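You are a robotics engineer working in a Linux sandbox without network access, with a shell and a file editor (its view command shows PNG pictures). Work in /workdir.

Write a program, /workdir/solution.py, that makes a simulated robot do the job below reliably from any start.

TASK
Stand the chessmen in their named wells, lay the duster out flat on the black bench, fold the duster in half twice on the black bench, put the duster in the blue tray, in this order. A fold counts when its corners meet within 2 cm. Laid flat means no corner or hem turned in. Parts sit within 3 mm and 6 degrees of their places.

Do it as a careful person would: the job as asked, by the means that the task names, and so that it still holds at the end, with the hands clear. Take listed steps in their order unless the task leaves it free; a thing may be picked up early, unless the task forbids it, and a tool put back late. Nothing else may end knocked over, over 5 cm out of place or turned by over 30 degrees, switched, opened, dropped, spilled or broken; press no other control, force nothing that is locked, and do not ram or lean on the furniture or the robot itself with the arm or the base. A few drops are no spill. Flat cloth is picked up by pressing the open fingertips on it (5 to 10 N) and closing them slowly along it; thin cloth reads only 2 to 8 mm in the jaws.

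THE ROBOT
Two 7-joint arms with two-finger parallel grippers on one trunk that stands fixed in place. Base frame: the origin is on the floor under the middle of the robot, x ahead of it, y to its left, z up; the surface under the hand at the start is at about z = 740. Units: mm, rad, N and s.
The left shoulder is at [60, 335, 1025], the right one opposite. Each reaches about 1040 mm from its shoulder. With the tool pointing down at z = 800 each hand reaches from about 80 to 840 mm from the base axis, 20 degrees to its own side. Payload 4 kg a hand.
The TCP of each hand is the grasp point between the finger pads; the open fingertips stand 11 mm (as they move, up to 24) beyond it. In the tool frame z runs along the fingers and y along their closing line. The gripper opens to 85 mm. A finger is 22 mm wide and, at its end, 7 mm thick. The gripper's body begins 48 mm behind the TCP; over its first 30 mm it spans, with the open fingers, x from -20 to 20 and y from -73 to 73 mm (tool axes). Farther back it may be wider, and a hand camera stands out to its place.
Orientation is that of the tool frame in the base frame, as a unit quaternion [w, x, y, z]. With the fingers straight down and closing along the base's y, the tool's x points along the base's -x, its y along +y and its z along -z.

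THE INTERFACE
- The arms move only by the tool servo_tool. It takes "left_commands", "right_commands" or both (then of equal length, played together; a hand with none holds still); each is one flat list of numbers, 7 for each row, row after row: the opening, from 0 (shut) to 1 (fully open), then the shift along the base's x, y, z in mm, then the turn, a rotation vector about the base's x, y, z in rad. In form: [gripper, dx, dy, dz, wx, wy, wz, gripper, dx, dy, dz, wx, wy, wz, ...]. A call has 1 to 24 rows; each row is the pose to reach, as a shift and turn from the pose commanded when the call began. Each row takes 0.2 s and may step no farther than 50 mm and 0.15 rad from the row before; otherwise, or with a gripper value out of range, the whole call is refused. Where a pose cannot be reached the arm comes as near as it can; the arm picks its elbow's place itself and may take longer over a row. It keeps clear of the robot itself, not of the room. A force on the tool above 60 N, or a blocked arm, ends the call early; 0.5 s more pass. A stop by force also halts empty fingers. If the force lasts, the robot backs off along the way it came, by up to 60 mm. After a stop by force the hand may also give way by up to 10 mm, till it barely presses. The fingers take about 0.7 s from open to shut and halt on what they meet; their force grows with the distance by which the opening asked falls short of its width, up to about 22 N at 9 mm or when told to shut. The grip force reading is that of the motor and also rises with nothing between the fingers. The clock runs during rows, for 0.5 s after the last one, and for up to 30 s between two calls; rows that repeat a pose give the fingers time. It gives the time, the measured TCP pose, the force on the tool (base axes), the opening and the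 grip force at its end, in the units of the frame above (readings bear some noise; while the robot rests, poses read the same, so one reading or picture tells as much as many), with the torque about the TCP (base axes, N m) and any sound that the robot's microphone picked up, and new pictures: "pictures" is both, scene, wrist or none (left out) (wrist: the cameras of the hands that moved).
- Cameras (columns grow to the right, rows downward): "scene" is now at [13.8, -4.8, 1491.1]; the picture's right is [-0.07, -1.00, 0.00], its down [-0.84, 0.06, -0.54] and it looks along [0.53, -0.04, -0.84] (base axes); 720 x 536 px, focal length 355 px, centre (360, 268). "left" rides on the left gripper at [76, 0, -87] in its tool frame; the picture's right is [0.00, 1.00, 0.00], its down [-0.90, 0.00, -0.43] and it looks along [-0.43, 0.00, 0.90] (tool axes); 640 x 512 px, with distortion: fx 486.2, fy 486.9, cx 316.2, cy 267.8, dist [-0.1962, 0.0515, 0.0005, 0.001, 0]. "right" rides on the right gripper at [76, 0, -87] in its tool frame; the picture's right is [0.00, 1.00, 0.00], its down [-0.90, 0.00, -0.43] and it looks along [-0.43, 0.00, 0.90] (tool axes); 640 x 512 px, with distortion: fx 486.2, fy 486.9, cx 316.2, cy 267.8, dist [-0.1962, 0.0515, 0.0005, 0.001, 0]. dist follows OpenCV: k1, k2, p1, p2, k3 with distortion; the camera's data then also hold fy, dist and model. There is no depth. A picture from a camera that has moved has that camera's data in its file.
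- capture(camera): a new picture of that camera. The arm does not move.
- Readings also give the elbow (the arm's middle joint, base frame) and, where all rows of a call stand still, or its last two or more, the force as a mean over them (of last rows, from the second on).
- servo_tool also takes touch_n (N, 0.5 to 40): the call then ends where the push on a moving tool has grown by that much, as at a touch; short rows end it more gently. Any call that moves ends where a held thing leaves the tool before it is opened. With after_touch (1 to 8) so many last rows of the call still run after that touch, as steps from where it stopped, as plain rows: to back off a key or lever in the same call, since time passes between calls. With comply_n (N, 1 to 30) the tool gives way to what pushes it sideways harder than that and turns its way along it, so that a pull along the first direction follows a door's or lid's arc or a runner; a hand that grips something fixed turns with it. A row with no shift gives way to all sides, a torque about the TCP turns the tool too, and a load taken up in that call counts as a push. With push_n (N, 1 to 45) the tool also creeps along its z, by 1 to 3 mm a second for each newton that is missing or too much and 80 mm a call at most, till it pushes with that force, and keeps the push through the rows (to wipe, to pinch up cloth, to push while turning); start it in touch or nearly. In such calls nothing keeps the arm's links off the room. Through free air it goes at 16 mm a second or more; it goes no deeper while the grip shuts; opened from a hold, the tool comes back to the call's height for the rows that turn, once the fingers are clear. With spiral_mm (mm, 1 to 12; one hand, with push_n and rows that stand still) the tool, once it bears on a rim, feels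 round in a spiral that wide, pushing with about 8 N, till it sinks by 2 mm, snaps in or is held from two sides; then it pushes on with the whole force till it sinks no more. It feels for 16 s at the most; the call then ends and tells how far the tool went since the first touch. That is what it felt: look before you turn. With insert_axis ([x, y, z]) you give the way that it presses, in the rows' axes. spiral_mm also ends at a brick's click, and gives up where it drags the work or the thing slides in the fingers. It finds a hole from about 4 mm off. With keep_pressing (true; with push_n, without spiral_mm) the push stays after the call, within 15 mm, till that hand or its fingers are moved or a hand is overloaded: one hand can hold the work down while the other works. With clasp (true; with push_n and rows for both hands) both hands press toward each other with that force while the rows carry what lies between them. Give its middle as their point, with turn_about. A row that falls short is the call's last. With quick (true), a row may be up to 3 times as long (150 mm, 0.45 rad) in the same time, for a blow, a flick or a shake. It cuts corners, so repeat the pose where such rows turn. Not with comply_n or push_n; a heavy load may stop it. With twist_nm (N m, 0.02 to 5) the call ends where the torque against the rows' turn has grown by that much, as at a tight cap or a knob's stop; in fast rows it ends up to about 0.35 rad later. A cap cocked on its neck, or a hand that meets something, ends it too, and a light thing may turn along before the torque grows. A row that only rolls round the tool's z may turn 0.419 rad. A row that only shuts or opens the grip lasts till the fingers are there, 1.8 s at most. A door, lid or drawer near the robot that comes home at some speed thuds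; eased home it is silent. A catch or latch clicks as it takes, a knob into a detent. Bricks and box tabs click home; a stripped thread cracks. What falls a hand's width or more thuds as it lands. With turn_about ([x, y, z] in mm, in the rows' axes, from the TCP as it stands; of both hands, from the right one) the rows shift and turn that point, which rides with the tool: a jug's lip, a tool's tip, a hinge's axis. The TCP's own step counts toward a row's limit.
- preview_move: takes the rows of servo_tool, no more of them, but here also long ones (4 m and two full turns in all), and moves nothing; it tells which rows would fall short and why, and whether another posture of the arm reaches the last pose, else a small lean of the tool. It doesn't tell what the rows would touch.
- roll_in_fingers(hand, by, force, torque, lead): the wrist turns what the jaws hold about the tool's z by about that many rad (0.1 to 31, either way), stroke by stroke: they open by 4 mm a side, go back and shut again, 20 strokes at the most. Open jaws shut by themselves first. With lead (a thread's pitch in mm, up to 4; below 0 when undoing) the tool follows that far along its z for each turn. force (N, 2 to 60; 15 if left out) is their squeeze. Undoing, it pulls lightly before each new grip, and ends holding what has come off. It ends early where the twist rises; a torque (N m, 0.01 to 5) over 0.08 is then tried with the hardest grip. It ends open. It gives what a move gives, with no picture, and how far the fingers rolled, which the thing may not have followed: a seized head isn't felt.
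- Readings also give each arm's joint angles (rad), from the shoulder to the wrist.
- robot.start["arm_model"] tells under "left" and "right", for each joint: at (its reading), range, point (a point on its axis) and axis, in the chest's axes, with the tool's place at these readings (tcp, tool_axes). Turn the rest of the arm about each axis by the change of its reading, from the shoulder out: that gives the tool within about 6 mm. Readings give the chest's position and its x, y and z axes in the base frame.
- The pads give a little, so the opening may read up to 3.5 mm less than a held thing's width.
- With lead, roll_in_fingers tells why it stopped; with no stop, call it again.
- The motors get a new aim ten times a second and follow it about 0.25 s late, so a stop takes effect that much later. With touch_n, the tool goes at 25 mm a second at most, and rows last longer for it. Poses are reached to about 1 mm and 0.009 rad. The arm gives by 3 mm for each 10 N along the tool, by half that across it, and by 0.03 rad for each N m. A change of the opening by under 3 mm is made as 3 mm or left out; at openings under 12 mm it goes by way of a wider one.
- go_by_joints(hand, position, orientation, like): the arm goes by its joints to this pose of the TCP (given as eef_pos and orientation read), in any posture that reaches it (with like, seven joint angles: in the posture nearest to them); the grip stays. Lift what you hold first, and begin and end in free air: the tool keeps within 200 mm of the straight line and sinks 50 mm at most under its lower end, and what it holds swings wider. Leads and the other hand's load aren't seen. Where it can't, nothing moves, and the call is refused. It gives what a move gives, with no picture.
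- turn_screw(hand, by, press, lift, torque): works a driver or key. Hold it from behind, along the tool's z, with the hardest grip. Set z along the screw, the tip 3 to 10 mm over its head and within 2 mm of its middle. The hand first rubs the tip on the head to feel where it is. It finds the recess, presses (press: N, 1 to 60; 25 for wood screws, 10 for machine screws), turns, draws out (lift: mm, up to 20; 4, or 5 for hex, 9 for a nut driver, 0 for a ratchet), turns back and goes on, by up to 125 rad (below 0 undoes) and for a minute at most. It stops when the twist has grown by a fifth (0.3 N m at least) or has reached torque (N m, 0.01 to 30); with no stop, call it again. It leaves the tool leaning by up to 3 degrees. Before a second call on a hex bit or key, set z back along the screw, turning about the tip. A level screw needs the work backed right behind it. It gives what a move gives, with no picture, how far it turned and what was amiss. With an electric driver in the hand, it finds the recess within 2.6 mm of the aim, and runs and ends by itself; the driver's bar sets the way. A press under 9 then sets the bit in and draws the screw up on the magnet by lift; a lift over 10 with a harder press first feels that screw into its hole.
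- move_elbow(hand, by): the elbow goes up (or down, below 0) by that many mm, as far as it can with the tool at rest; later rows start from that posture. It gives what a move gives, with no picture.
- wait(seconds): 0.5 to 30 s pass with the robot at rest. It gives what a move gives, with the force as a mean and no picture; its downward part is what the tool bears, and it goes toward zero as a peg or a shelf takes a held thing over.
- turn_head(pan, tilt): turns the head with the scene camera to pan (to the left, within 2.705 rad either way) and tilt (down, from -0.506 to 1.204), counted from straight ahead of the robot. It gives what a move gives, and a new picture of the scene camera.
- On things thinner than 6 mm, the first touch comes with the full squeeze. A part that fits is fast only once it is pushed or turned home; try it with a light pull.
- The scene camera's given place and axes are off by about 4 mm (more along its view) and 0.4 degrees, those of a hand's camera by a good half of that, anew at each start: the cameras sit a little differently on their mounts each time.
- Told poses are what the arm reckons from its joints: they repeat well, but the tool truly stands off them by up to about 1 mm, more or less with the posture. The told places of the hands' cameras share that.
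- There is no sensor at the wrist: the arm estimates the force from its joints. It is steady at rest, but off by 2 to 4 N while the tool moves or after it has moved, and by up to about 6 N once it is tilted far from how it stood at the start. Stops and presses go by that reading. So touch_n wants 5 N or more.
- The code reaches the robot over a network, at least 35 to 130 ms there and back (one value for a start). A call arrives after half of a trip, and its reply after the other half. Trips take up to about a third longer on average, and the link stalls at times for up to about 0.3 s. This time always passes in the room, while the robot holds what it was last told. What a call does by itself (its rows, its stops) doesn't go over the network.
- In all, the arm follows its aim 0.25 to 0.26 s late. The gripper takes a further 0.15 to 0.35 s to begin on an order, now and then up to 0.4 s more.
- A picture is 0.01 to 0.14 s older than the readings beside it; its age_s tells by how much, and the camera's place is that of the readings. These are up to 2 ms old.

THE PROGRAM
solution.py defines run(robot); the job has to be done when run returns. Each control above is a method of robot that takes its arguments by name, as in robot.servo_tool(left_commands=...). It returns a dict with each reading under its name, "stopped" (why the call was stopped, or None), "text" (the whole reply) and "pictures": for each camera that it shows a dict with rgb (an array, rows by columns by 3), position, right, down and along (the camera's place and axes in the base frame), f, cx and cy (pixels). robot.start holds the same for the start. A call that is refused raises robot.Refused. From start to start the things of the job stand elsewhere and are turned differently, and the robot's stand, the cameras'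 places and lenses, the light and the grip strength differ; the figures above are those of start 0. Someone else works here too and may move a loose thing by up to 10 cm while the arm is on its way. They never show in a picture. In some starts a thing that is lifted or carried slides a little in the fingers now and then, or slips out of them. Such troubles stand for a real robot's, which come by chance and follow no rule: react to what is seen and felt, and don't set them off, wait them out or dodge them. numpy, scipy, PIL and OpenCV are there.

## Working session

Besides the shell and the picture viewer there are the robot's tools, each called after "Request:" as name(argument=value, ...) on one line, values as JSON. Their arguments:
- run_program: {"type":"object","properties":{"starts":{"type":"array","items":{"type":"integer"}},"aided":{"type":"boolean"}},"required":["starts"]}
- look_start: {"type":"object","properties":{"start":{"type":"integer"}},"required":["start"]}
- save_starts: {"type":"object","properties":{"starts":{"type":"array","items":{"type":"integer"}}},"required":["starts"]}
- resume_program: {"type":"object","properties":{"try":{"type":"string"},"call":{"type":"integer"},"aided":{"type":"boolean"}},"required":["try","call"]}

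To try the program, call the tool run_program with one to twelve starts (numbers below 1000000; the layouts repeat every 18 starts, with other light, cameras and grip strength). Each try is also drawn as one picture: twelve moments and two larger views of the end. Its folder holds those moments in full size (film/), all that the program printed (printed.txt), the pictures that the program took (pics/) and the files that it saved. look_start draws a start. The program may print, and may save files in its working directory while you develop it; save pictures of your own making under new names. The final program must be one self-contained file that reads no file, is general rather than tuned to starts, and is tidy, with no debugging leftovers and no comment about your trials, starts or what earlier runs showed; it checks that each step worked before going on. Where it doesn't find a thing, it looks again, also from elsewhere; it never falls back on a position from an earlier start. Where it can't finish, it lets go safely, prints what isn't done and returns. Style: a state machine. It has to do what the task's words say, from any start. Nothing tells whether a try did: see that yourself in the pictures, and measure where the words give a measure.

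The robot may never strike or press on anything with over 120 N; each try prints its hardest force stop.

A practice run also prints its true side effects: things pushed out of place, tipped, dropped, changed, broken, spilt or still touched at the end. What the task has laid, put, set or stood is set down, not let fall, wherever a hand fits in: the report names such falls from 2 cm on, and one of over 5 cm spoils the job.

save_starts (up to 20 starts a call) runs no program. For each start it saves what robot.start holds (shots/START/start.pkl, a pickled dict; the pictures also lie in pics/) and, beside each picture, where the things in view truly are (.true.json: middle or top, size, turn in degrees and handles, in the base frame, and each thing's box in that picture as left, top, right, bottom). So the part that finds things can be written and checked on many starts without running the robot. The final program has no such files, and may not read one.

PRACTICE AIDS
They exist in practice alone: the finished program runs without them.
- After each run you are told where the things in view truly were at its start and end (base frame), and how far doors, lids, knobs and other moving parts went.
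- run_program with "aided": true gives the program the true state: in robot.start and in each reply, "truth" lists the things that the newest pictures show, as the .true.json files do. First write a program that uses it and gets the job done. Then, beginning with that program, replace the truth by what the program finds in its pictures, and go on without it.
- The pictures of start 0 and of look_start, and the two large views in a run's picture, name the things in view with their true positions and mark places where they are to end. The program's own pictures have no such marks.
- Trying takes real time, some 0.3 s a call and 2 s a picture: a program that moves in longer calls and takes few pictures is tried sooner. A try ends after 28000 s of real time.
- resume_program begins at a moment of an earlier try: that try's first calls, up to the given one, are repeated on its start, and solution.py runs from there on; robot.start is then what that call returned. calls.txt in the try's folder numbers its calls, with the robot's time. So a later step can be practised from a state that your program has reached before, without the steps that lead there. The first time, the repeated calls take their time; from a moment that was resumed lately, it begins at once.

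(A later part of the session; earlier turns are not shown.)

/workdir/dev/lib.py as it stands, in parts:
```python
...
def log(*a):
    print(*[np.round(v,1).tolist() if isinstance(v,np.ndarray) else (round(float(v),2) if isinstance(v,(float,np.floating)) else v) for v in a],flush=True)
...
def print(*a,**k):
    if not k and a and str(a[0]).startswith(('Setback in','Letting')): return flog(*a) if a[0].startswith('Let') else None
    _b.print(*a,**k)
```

View /workdir/pics/m.png

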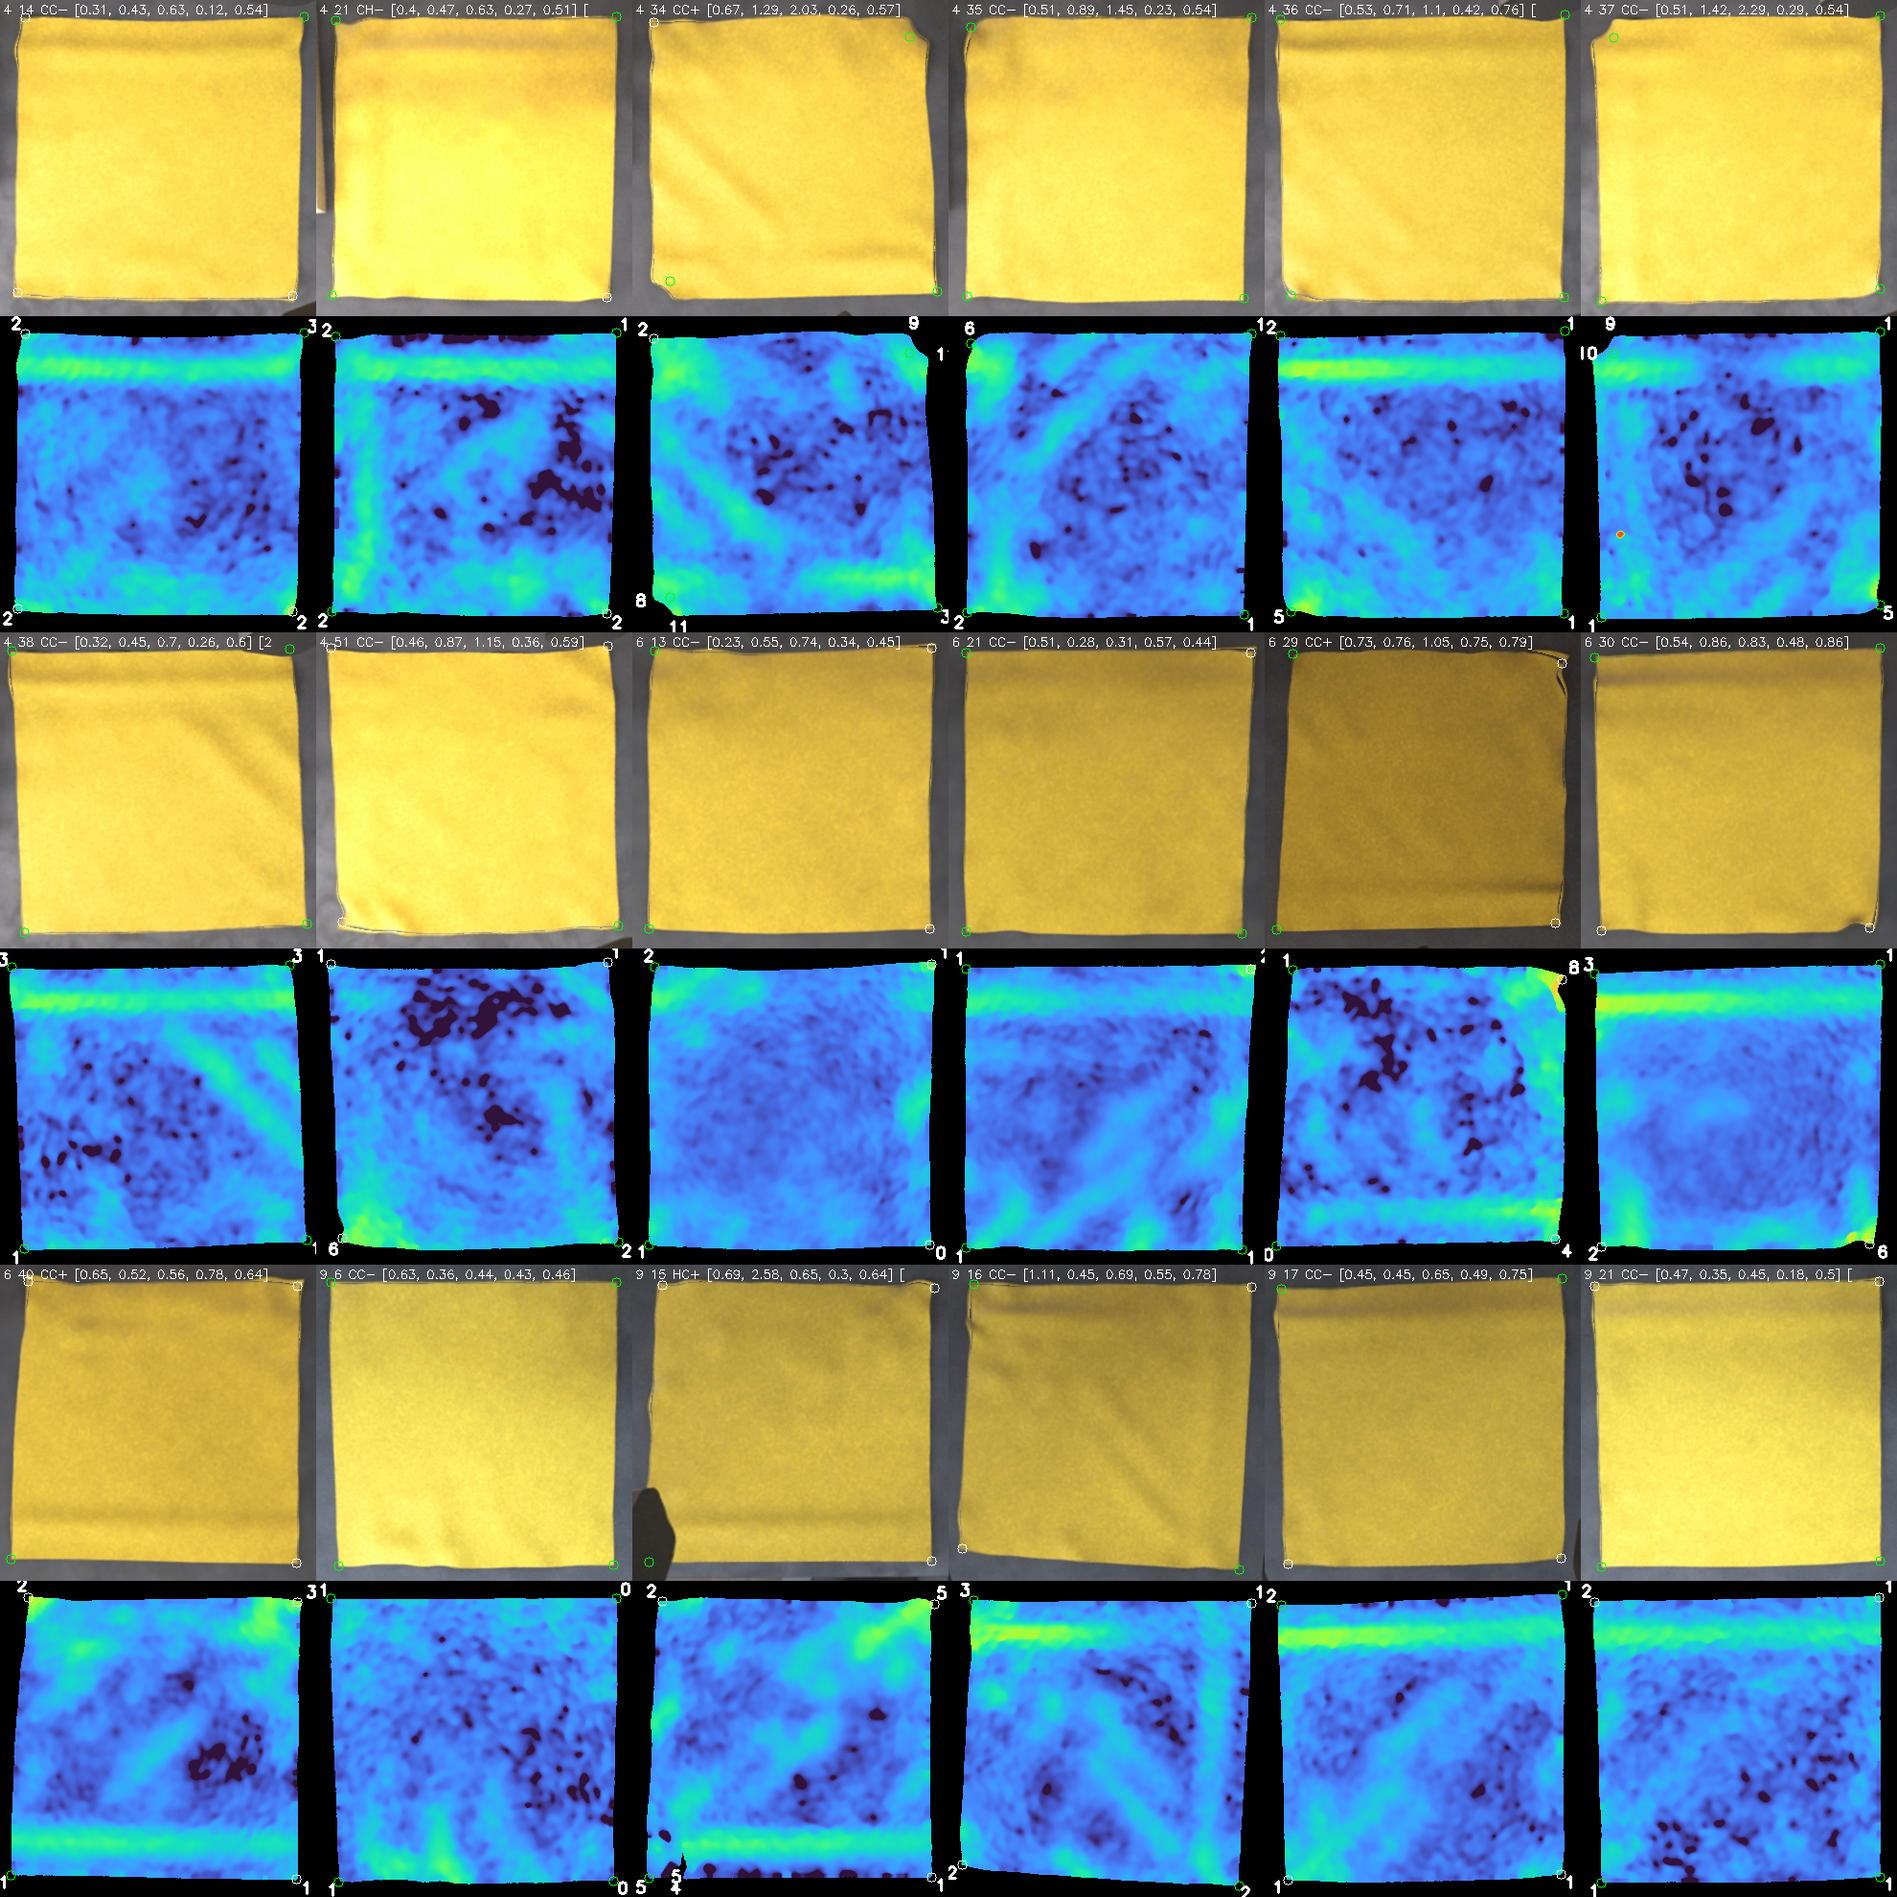

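```bash
cd /workdir; cat > /tmp/a.py <<'E'
import re
want={'4':[14,21,34,35,36,37,38,51],'6':[13,21,29,30,40],'9':[6,15,16,17,21]}
for s,ks in want.items():
    buf=[]
    for l in open(f'runs/050_start{s}/log.txt'):
        if l.startswith('STATE spread'): buf=[]
        if re.match(r'  (pinched|stretched|fit in)',l): buf.append(re.sub(r'\[.*\]','',l.strip()).replace('pinched','p'))
        m=re.match(r'scan (\d+) area.* t ([0-9.]+) rt',l)
        if m and int(m[1]) in ks: print(s,m[1],m[2],' | '.join(buf))
E
python3 /tmp/a.py; awk '$2>515 && $2<550' runs/050_start9/trace.txt | sed 's/ q [-0-9. ]*//g' | cut -c1-170;
```

```text
4 14 904.8 p left  44 2.0 | p right  44 2.0 | stretched 264.6 5.65 2.0 2.0 | fit in 0 261.45
4 21 1255.5 p left  44 2.0 | p right  44 2.0 | stretched 198.41 4.41 2.0 2.0 | fit in 0 196.49
4 34 1839.7 p left  44 2.0 | p right  44 2.4 | stretched 240.7 3.95 2.0 2.4 | fit in 0 239.25
4 35 1901.0 p left  44 2.0 | p right  44 2.0 | stretched 251.6 6.1 2.0 2.0 | fit in 0 248.0
4 36 1957.8 p left  44 2.0 | p right  44 2.0 | stretched 273.7 4.05 2.0 2.0 | fit in 0 272.15
4 37 2019.3 p left  44 2.0 | p right  44 2.0 | stretched 264.9 5.95 2.0 2.0 | fit in 0 261.45
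4 38 2086.7 p left  44 2.0 | p right  44 2.0 | stretched 257.0 4.59 2.4 2.0 | fit in 0 254.91
4 51 2653.9 p left  44 2.0 | p right  44 2.0 | stretched 260.0 4.8 2.0 2.0 | fit in 0 257.7
6 13 852.1 p left  44 2.0 | p right  44 2.0 | stretched 250.0 3.4 2.0 2.0 | fit in 0 249.1
6 21 1252.8 p left  44 2.0 | p right  44 2.0 | stretched 259.7 4.15 2.0 2.0 | fit in 0 258.05
6 29 1585.4 p left  44 2.0 | p right  44 2.0 | stretched 262.8 3.2 2.0 2.0 | fit in 0 262.1
6 30 1637.9 p left  44 2.0 | p right  44 2.0 | stretched 266.2 6.1 2.0 2.0 | fit in 0 262.61
6 40 2119.1 p left  44 2.0 | p right  44 2.0 | stretched 262.04 5.52 2.0 2.0 | fit in 0 259.02
9 6 552.7 p left  44 1.9 | p right  44 2.2 | stretched 269.4 5.5 1.9 2.2 | fit in 0 266.4
9 15 981.9 p left  44 1.9 | p right  44 1.9 | stretched 197.9 5.34 1.9 1.9 | fit in 0 195.06
9 16 1038.3 p left  44 2.2 | p right  44 1.9 | stretched 268.4 5.0 2.2 1.9 | fit in 0 265.9
9 17 1095.5 p left  44 1.9 | p right  44 1.9 | stretched 272.0 5.1 1.9 1.9 | fit in 0 269.4
9 21 1310.2 p left  44 1.9 | p right  44 1.9 | stretched 269.0 6.65 1.9 1.9 | fit in 0 264.85
341 518.2 servo_t push_n=7.0 |l 318.8 96.8 765.1 F 0.3 0.9 5.7 o 2.2|r 554.2 28.7 765.2 F -0.2 -0.3 6.9 o 2.2
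342 519.6 servo_t |l 318.4 98.3 791.8 F 0.2 1.7 -1.8 o 1.9|r 552.4 28.7 790.0 F -0.2 2.1 -0.3 o 2.2
343 523.3 servo_t |l 378.8 117.0 1089.0 F 0.0 1.5 -1.9 o 1.9|r 376.8 -126.5 1088.2 F 0.6 1.3 0.1 o 2.2
344 524.1 servo_t |l 378.8 120.1 1089.2 F 0.5 1.0 -1.4 o 1.9|r 377.5 -130.1 1088.3 F 0.0 2.3 -1.5 o 2.2
345 524.8 servo_t |l 378.6 123.2 1089.2 F 0.1 1.4 -0.6 o 1.9|r 378.3 -132.9 1088.2 F -1.0 1.2 -1.3 o 2.2
346 525.6 servo_t |l 378.6 125.6 1088.6 F 0.4 1.2 -0.7 o 1.9|r 378.3 -135.7 1088.1 F -0.4 1.9 -1.0 o 2.2
347 526.3 servo_t |l 378.9 127.8 1089.1 F 0.4 -1.4 -1.2 o 1.9|r 377.7 -138.3 1089.1 F -0.1 3.9 -0.3 o 2.2
348 527.0 servo_t |l 378.0 129.7 1089.1 F 0.2 -4.2 -1.4 o 1.9|r 377.8 -139.7 1088.9 F -0.7 6.8 0.6 o 2.2
349 527.8 servo_t |l 379.2 129.1 1089.1 F 0.2 -2.6 -1.7 o 1.9|r 377.4 -139.5 1089.0 F 0.1 5.3 0.7 o 2.2
350 531.2 servo_t quick=True |l 379.2 129.1 1088.7 F 1.9 -1.7 -0.4 o 1.9|r 376.7 -139.8 1088.4 F -0.1 4.7 1.0 o 2.2
351 535.7 servo_t |l 345.8 129.4 804.7 F -0.5 -0.8 -0.9 o 1.9|r 345.4 -138.9 804.6 F -2.5 2.7 0.1 o 2.2
352 538.3 servo_t |l 561.6 128.9 768.2 F 0.4 -0.5 -0.4 o 1.9|r 561.3 -139.1 768.4 F -1.0 1.9 0.1 o 2.2
353 540.5 servo_t push_n=5.0 |l 561.6 129.3 765.1 F 1.3 -0.2 4.1 o 1.9|r 561.2 -138.7 765.3 F -1.2 1.0 5.3 o 2.2
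354 542.4 servo_t push_n=5.0 |l 604.3 134.2 762.8 F -0.7 -1.8 5.1 o 44.8|r 604.2 -142.5 762.8 F -2.4 3.9 5.8 o 44.8
355 544.7 servo_t |l 604.1 136.6 899.9 F -0.3 0.9 -0.8 o 44.4|r 604.0 -145.2 899.7 F -0.7 0.7 1.0 o 44.4
356 548.5 servo_t |l 450.1 380.0 1000.2 F -1.7 -0.2 -0.6 o 44.4|r 351.4 -17.9 1067.8 F 0.3 0.9 0.9 o 84.7
357 548.5 capture camera=right |l 450.1 380.0 1000.2 F -1.7 -0.2 -0.6 o 44.4|r 351.4 -17.9 1067.8 F 0.3 0.9 0.9 o 84.7
358 549.9 servo_t |l 450.1 379.8 1000.2 F -1.4 0.3 -0.5 o 44.4|r 447.9 -46.9 1076.0 F -0.8 0.7 0.9 o 84.7
359 549.9 capture camera=right |l 450.1 379.8 1000.2 F -1.4 0.3 -0.5 o 44.4|r 447.9 -46.9 1076.0 F -0.8 0.7 0.9 o 84.7
```

```bash
cd /workdir; sed -n 222,250p runs/050_start9/trace.txt | cut -c1-230; echo; sed -n 300,320p runs/050_start4/trace.txt | cut -c1-210; grep -B14 -m1 SETBACK runs/050_start4/log.txt | cut -c1-200
```

```text
222 305.5 servo_t push_n=7.0 |l 611.5 134.8 760.9 F -1.3 1.6 7.5 o 57.0 q 0.5 1.0 0.2 1.3 -0.2 0.9 -0.5 |r 600.2 -24.4 761.7 F -2.0 0.3 7.0 o 57.0 q 0.6 1.0 0.3 1.1 -0.3 1.0 -2.2 
223 309.1 servo_t push_n=7.0 |l 612.6 116.6 765.4 F 1.0 2.6 7.6 o 9.2 q 0.5 1.0 0.2 1.3 -0.2 0.9 -0.6 |r 601.9 -15.8 768.4 F -1.7 0.7 13.9 o 12.9 q 0.6 1.0 0.3 1.1 -0.3 1.0 -2.2 
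224 310.6 servo_t |l 609.7 116.2 788.6 F 0.9 0.7 -1.1 o 3.3 q 0.5 0.9 0.2 1.3 -0.2 1.0 -0.6 |r 600.7 -17.4 789.3 F -0.1 0.9 -0.7 o 10.0 q 0.6 1.0 0.3 1.1 -0.3 1.1 -2.2 
225 314.7 servo_t |l 377.9 62.5 1144.2 F 0.5 1.3 -2.8 o 3.3 q 0.9 0.2 0.3 1.3 -0.1 1.6 -1.4 |r 376.5 -72.5 1143.5 F 1.2 0.9 -1.2 o 3.3 q 0.8 0.2 0.1 1.3 -0.0 1.6 -1.4 
226 315.5 servo_t |l 378.4 65.8 1144.1 F 0.3 0.5 -2.8 o 3.3 q 0.9 0.2 0.3 1.3 -0.1 1.6 -1.4 |r 376.6 -75.5 1143.1 F 1.0 0.3 0.1 o 3.3 q 0.8 0.2 0.1 1.3 -0.0 1.6 -1.4 
227 316.2 servo_t |l 378.7 68.7 1144.1 F 0.3 0.5 -1.9 o 3.3 q 0.9 0.2 0.3 1.3 -0.1 1.6 -1.4 |r 377.4 -79.1 1143.1 F 0.5 1.0 0.3 o 3.7 q 0.7 0.2 0.1 1.3 -0.0 1.6 -1.4 
228 317.0 servo_t |l 378.8 71.0 1144.0 F 0.4 1.0 -1.7 o 3.3 q 0.9 0.2 0.3 1.3 -0.1 1.6 -1.4 |r 376.9 -81.5 1143.7 F 0.3 0.3 0.0 o 3.7 q 0.7 0.2 0.1 1.3 -0.0 1.6 -1.4 
229 317.7 servo_t |l 379.0 74.6 1143.8 F 0.4 -0.5 -0.6 o 3.3 q 0.9 0.2 0.3 1.3 -0.1 1.6 -1.4 |r 376.9 -84.8 1144.1 F 0.2 1.3 -0.5 o 3.7 q 0.7 0.2 0.1 1.3 -0.0 1.6 -1.4 
230 318.5 servo_t |l 378.3 77.7 1143.9 F -0.1 -0.3 -0.9 o 3.3 q 0.9 0.2 0.3 1.3 -0.1 1.6 -1.4 |r 377.6 -87.5 1143.9 F -1.1 1.3 -0.8 o 3.7 q 0.7 0.2 0.1 1.3 -0.0 1.6 -1.4 
231 319.2 servo_t |l 378.4 80.2 1143.5 F 0.7 0.7 -1.7 o 3.3 q 0.9 0.2 0.3 1.3 -0.1 1.6 -1.4 |r 377.4 -90.8 1143.6 F -0.9 1.5 -0.6 o 3.7 q 0.7 0.2 0.1 1.3 -0.0 1.6 -1.4 
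232 320.0 servo_t |l 378.4 83.3 1143.6 F 1.9 0.4 -1.8 o 3.3 q 0.9 0.2 0.3 1.3 -0.1 1.6 -1.4 |r 376.9 -93.8 1143.8 F -1.0 1.4 0.0 o 3.7 q 0.7 0.2 0.1 1.3 -0.0 1.6 -1.4 
233 320.7 servo_t |l 378.6 86.1 1143.5 F 2.2 0.8 -2.4 o 3.3 q 0.9 0.2 0.3 1.3 -0.1 1.6 -1.4 |r 376.8 -96.9 1143.5 F -0.2 1.6 -0.5 o 3.7 q 0.7 0.2 0.1 1.3 -0.0 1.6 -1.4 
234 321.6 servo_t |l 378.8 89.0 1143.6 F 2.4 0.5 -1.9 o 3.3 q 0.9 0.2 0.3 1.3 -0.1 1.6 -1.4 |r 376.6 -99.5 1143.7 F 0.7 1.8 -1.1 o 3.7 q 0.7 0.2 0.1 1.3 -0.0 1.6 -1.4 
235 322.4 servo_t |l 378.0 91.6 1143.5 F 1.7 -0.4 -1.9 o 3.3 q 0.9 0.2 0.3 1.3 -0.1 1.6 -1.4 |r 377.6 -102.3 1144.1 F -0.2 2.4 -1.0 o 3.7 q 0.7 0.2 0.1 1.3 -0.0 1.6 -1.4 
236 323.1 servo_t |l 378.1 95.0 1144.0 F 0.3 -0.8 -2.1 o 3.3 q 0.9 0.2 0.3 1.3 -0.1 1.6 -1.3 |r 377.1 -105.4 1143.9 F 0.7 2.8 0.1 o 3.3 q 0.7 0.2 0.1 1.4 -0.0 1.6 -1.4 
237 323.9 servo_t |l 377.9 98.1 1144.2 F 0.1 -0.9 -0.9 o 3.3 q 0.9 0.2 0.3 1.3 -0.1 1.6 -1.3 |r 376.7 -108.1 1144.0 F 0.3 4.2 -0.2 o 3.3 q 0.7 0.2 0.1 1.4 -0.0 1.6 -1.4 
238 324.6 servo_t |l 377.9 100.1 1144.0 F 0.4 -3.4 0.0 o 3.3 q 0.8 0.2 0.3 1.3 -0.1 1.6 -1.3 |r 377.2 -110.4 1144.1 F -0.1 5.8 -0.2 o 3.3 q 0.7 0.2 0.1 1.4 -0.0 1.6 -1.4 
239 325.3 servo_t |l 379.4 100.1 1144.4 F -0.1 -3.3 -1.6 o 3.3 q 0.9 0.2 0.3 1.3 -0.0 1.6 -1.4 |r 377.4 -109.7 1144.0 F 0.0 5.5 0.3 o 3.3 q 0.7 0.2 0.1 1.4 -0.0 1.6 -1.4 
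240 328.6 servo_t quick=True |l 379.0 100.2 1143.6 F 0.0 -2.9 -2.1 o 3.3 q 0.9 0.2 0.3 1.3 -0.1 1.6 -1.4 |r 377.0 -109.8 1143.5 F 0.4 4.5 -0.2 o 3.3 q 0.7 0.2 0.1 1.4 -0.0 1.6 -1.4 
241 333.1 servo_t |l 291.0 99.5 809.8 F 1.4 -1.6 -1.4 o 3.3 q 0.9 0.5 0.1 2.2 -0.1 0.5 -1.4 |r 290.2 -109.2 809.2 F -0.1 3.3 0.0 o 3.3 q 0.7 0.5 -0.0 2.2 0.0 0.4 -1.6 
242 336.5 servo_t |l 597.0 99.5 769.5 F 0.6 -2.6 -0.1 o 3.3 q 0.5 0.9 0.1 1.3 -0.1 0.9 -1.1 |r 601.9 -110.0 779.7 F 2.1 1.7 15.8 o 3.3 q 0.4 0.9 -0.0 1.3 0.0 0.9 -1.2 
243 341.1 servo_t |l 459.5 74.3 811.3 F 0.2 0.5 -1.4 o 3.3 q 0.6 0.7 0.1 1.7 -0.1 0.7 -1.3 |r 458.5 -134.4 800.8 F 0.3 3.4 0.9 o 3.3 q 0.4 0.7 -0.1 1.8 0.0 0.7 -1.3 
244 343.4 servo_t touch_n=7 |l 459.7 74.1 769.1 F -0.1 -2.7 2.0 o 3.3 q 0.6 0.8 0.1 1.8 -0.1 0.6 -1.2 |r 458.9 -133.7 801.0 F 0.6 4.5 0.3 o 3.3 q 0.4 0.7 -0.1 1.8 0.0 0.7 -1.3 
245 344.6 servo_t |l 459.6 75.3 768.8 F 0.1 -0.6 -0.5 o 23.3 q 0.6 0.8 0.1 1.8 -0.1 0.6 -1.2 |r 459.0 -134.6 800.8 F -0.1 1.7 1.4 o 3.3 q 0.4 0.7 -0.1 1.8 0.0 0.7 -1.3 
246 346.5 servo_t touch_n=7 |l 459.7 75.1 769.1 F 0.7 -0.8 0.0 o 23.3 q 0.6 0.8 0.1 1.8 -0.1 0.6 -1.2 |r 459.2 -134.5 779.5 F 0.2 0.0 1.0 o 3.3 q 0.4 0.7 -0.0 1.8 0.0 0.6 -1.3 stopped in row 7 (right hand): the force on the tool c
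247 347.9 servo_t |l 459.8 75.1 769.0 F 0.7 -0.7 -0.2 o 23.3 q 0.6 0.8 0.1 1.8 -0.1 0.6 -1.2 |r 459.2 -134.5 779.5 F 0.2 0.0 0.3 o 23.3 q 0.4 0.7 -0.0 1.8 0.0 0.6 -1.3 
248 349.8 servo_t |l 459.9 75.0 915.4 F 1.4 1.4 0.0 o 23.3 q 0.7 0.5 0.1 1.6 -0.1 1.0 -1.3 |r 459.2 -134.5 779.5 F 0.4 0.0 0.3 o 23.3 q 0.4 0.7 -0.0 1.8 0.0 0.6 -1.3 
249 351.6 servo_t |l 459.9 75.1 914.9 F 1.3 1.2 0.2 o 23.3 q 0.7 0.5 0.1 1.6 -0.1 1.0 -1.3 |r 458.6 -134.8 916.0 F -1.3 0.0 -0.2 o 23.3 q 0.4 0.5 -0.0 1.7 0.0 1.0 -1.2 
250 355.8 servo_t |l 379.4 561.0 1060.4 F 1.0 0.9 -0.3 o 23.3 q -1.2 0.3 -0.8 1.6 0.2 1.4 2.0 |r 458.6 -134.6 915.7 F -1.0 -0.1 1.0 o 23.3 q 0.4 0.5 -0.0 1.7 0.0 1.0 -1.2 

300 427.0 servo_t |l 494.5 45.2 870.5 F 0.7 1.9 0.3 o 44.5 q 0.4 0.7 -0.4 1.5 0.3 1.0 0.7 |r 526.4 -186.2 870.8 F -0.9 -0.5 -0.6 o 43.9 q 0.4 0.6 0.1 1.6 -0.1 0.9 -1.4 
301 428.2 move_el hand=left by=150 |l 494.4 45.6 871.0 F 1.1 1.1 0.6 o 44.5 q 0.5 0.7 -0.2 1.5 0.2 1.0 0.8 |r 526.4 -186.3 870.7 F -1.0 -0.7 -0.6 o 43.9 q 0.4 0.6 0.1 1.6 -0.1 0.9 -1.4 
302 428.2 capture camera=left |l 494.4 45.6 871.0 F 1.1 1.1 0.6 o 44.5 q 0.5 0.7 -0.2 1.5 0.2 1.0 0.8 |r 526.4 -186.3 870.7 F -1.0 -0.7 -0.6 o 43.9 q 0.4 0.6 0.1 1.6 -0.1 0.9 -1.4 
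303 429.6 servo_t |l 494.7 46.0 796.5 F 0.6 1.6 1.4 o 44.5 q 0.5 0.8 -0.2 1.6 0.2 0.8 0.8 |r 526.9 -186.6 796.2 F -1.8 -0.8 1.2 o 43.9 q 0.4 0.7 0.1 1.7 -0.1 0.7 -1.4 
304 430.8 servo_t |l 494.2 45.5 767.7 F 0.6 0.8 1.4 o 44.5 q 0.5 0.8 -0.2 1.6 0.2 0.7 0.8 |r 526.4 -186.3 767.4 F -1.1 -0.5 0.6 o 43.9 q 0.4 0.8 0.1 1.7 -0.1 0.7 -1.4 
305 433.0 servo_t push_n=7.0 |l 494.7 45.3 763.1 F -1.8 2.3 8.2 o 44.9 q 0.5 0.8 -0.2 1.6 0.2 0.7 0.8 |r 527.0 -186.1 763.3 F -2.3 -0.5 6.3 o 43.9 q 0.4 0.8 0.1 1.7 -0.1 0.7 -1.4 
306 434.3 servo_t push_n=7.0 |l 496.5 42.6 765.6 F -0.3 2.2 6.8 o 2.7 q 0.5 0.8 -0.2 1.6 0.2 0.7 0.8 |r 527.5 -181.6 765.6 F -1.2 -0.6 9.5 o 5.4 q 0.4 0.8 0.1 1.7 -0.1 0.6 -1.4 
307 435.7 servo_t |l 494.5 43.9 790.2 F -0.5 0.8 0.0 o 2.4 q 0.5 0.8 -0.2 1.6 0.2 0.8 0.8 |r 525.6 -181.4 790.6 F -2.0 -0.8 -1.4 o 1.4 q 0.4 0.7 0.1 1.7 -0.1 0.7 -1.4 
308 438.7 servo_t |l 584.4 68.7 1145.1 F 0.4 0.1 0.5 o 2.4 q 0.4 0.6 -0.3 0.7 0.2 1.7 1.1 |r 586.8 -161.4 1144.0 F -1.4 0.0 0.5 o 1.4 q 0.4 0.6 0.2 0.7 -0.1 1.8 -1.6 
309 439.4 servo_t |l 585.3 71.2 1144.6 F 0.2 0.5 0.4 o 2.4 q 0.4 0.6 -0.3 0.7 0.2 1.7 1.1 |r 587.4 -163.9 1143.1 F -0.6 1.0 0.7 o 1.4 q 0.4 0.6 0.2 0.7 -0.1 1.8 -1.6 
310 440.2 servo_t |l 585.3 74.0 1144.3 F 0.2 0.6 0.1 o 2.4 q 0.4 0.6 -0.3 0.7 0.2 1.7 1.1 |r 587.0 -167.7 1143.0 F -0.3 -0.9 -0.1 o 1.4 q 0.4 0.6 0.2 0.7 -0.1 1.8 -1.6 
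311 441.0 servo_t |l 585.5 77.1 1144.1 F 0.0 0.3 0.5 o 2.4 q 0.3 0.6 -0.3 0.7 0.2 1.7 1.1 |r 587.2 -170.8 1143.4 F -0.2 0.8 -1.3 o 1.4 q 0.4 0.6 0.2 0.7 -0.1 1.8 -1.6 
312 441.9 servo_t |l 585.5 79.9 1144.3 F 0.9 -1.4 -0.4 o 2.4 q 0.3 0.6 -0.3 0.7 0.2 1.7 1.1 |r 587.8 -173.2 1143.6 F -0.9 0.3 -0.8 o 1.4 q 0.4 0.6 0.2 0.7 -0.1 1.8 -1.6 
313 442.6 servo_t |l 584.5 82.3 1144.3 F 0.6 -2.1 0.5 o 2.4 q 0.3 0.6 -0.3 0.7 0.2 1.7 1.1 |r 587.3 -175.4 1143.6 F -0.4 2.7 -1.3 o 1.4 q 0.4 0.6 0.2 0.7 -0.1 1.8 -1.6 
314 443.4 servo_t |l 584.3 84.1 1144.6 F -0.1 -3.3 1.4 o 2.4 q 0.3 0.6 -0.3 0.7 0.2 1.7 1.1 |r 587.0 -177.3 1143.7 F -0.5 3.4 -0.9 o 1.4 q 0.4 0.6 0.2 0.7 -0.1 1.8 -1.6 
315 444.2 servo_t |l 586.0 85.4 1144.7 F -0.3 -3.1 0.5 o 2.4 q 0.3 0.6 -0.3 0.7 0.2 1.7 1.2 |r 587.6 -178.3 1143.8 F -0.2 2.3 -1.6 o 1.4 q 0.4 0.6 0.2 0.7 -0.1 1.8 -1.6 
316 449.4 servo_t quick=True |l 585.6 85.6 1144.2 F 1.9 -2.2 -1.0 o 2.4 q 0.3 0.6 -0.3 0.7 0.2 1.7 1.1 |r 587.8 -178.3 1144.0 F 0.1 2.6 0.3 o 1.4 q 0.4 0.6 0.2 0.7 -0.1 1.8 -1.6 
317 453.5 servo_t |l 466.4 84.4 866.0 F 1.2 1.7 0.6 o 2.4 q 0.4 0.6 -0.2 1.7 0.2 0.9 1.0 |r 465.8 -178.4 866.3 F 0.5 -0.2 -0.2 o 0.0 q 0.5 0.5 0.2 1.8 -0.1 0.8 -1.6 stopped in row 18 (right hand): the held thin
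318 454.9 servo_t |l 466.5 84.5 866.0 F 1.3 1.7 0.7 o 2.4 q 0.4 0.6 -0.2 1.7 0.2 0.9 1.0 |r 465.9 -178.5 866.4 F 0.7 -0.2 -0.1 o 29.9 q 0.5 0.5 0.2 1.8 -0.1 0.8 -1.6 
319 457.3 servo_t |l 466.4 84.5 866.0 F 0.5 1.4 0.0 o 2.4 q 0.4 0.6 -0.2 1.7 0.2 0.9 1.0 |r 449.9 -519.8 1000.6 F -0.9 0.1 0.9 o 29.9 q -0.6 0.2 -0.2 1.8 0.1 0.9 -0.0 
320 461.9 servo_t |l 455.9 -60.1 812.5 F 0.4 1.3 0.7 o 2.4 q 0.6 0.8 -0.2 1.4 0.2 0.9 0.7 |r 449.9 -519.3 1000.2 F -0.3 -0.5 1.0 o 29.9 q -0.6 0.2 -0.2 1.8 0.1 0.9 -0.0 
   tip [462.7, 60.3] 0.84 [-0.09, 0.0, 0.33, 0.92, 2.38] true
   tip [510.0, -223.1] 0.91 [0.08, 0.0, 0.38, 1.03, 2.27] 
   tip [574.4, -258.8] 2.68 [0.25, 1.15, 0.38, 2.77, 2.4] 
   tip [645.5, -209.0] 6.87 [0.28, 0.0, 0.66, 7.64, 15.38] 
  untidy 0 [12.89, 5.74, 8.12, 2.22, 2.42] [355.5, 145.3, 303.6, 125.4]
STATE spread t 417.5 rt 539.1
 spread -2.54 3.13 CH+ ([463.0, 60.0], 0.8) ([497.0, -197.0], 0.4)
  elbow left [314.0, 239.0, 1347.9] [298.1, 218.9, 1354.1] [277.1, 189.9, 1355.2]
  moved? 0.0 74609
  pinched left [494.5, 45.8] 44 2.4
  pinched right [526.5, -186.6] 44 1.4
  stretched 261.42 3.35 2.4 1.4
  fit in 0 260.57
short left [466.4, 84.4, 866.0] [421.0, 83.3, 809.0] [-0.0, -0.2, -0.2] [0.4, 0.6, -0.2, 1.7, 0.2, 0.9, 1.0] stopped in row 18 (right hand): the held thing left the tool; the commanded pose is now the
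SETBACK Setback('the left hand did not arrive: stopped in row 18 (right hand): the held thing left the tool; the commanded pose is now the measured one') t 453.5 call 317
```

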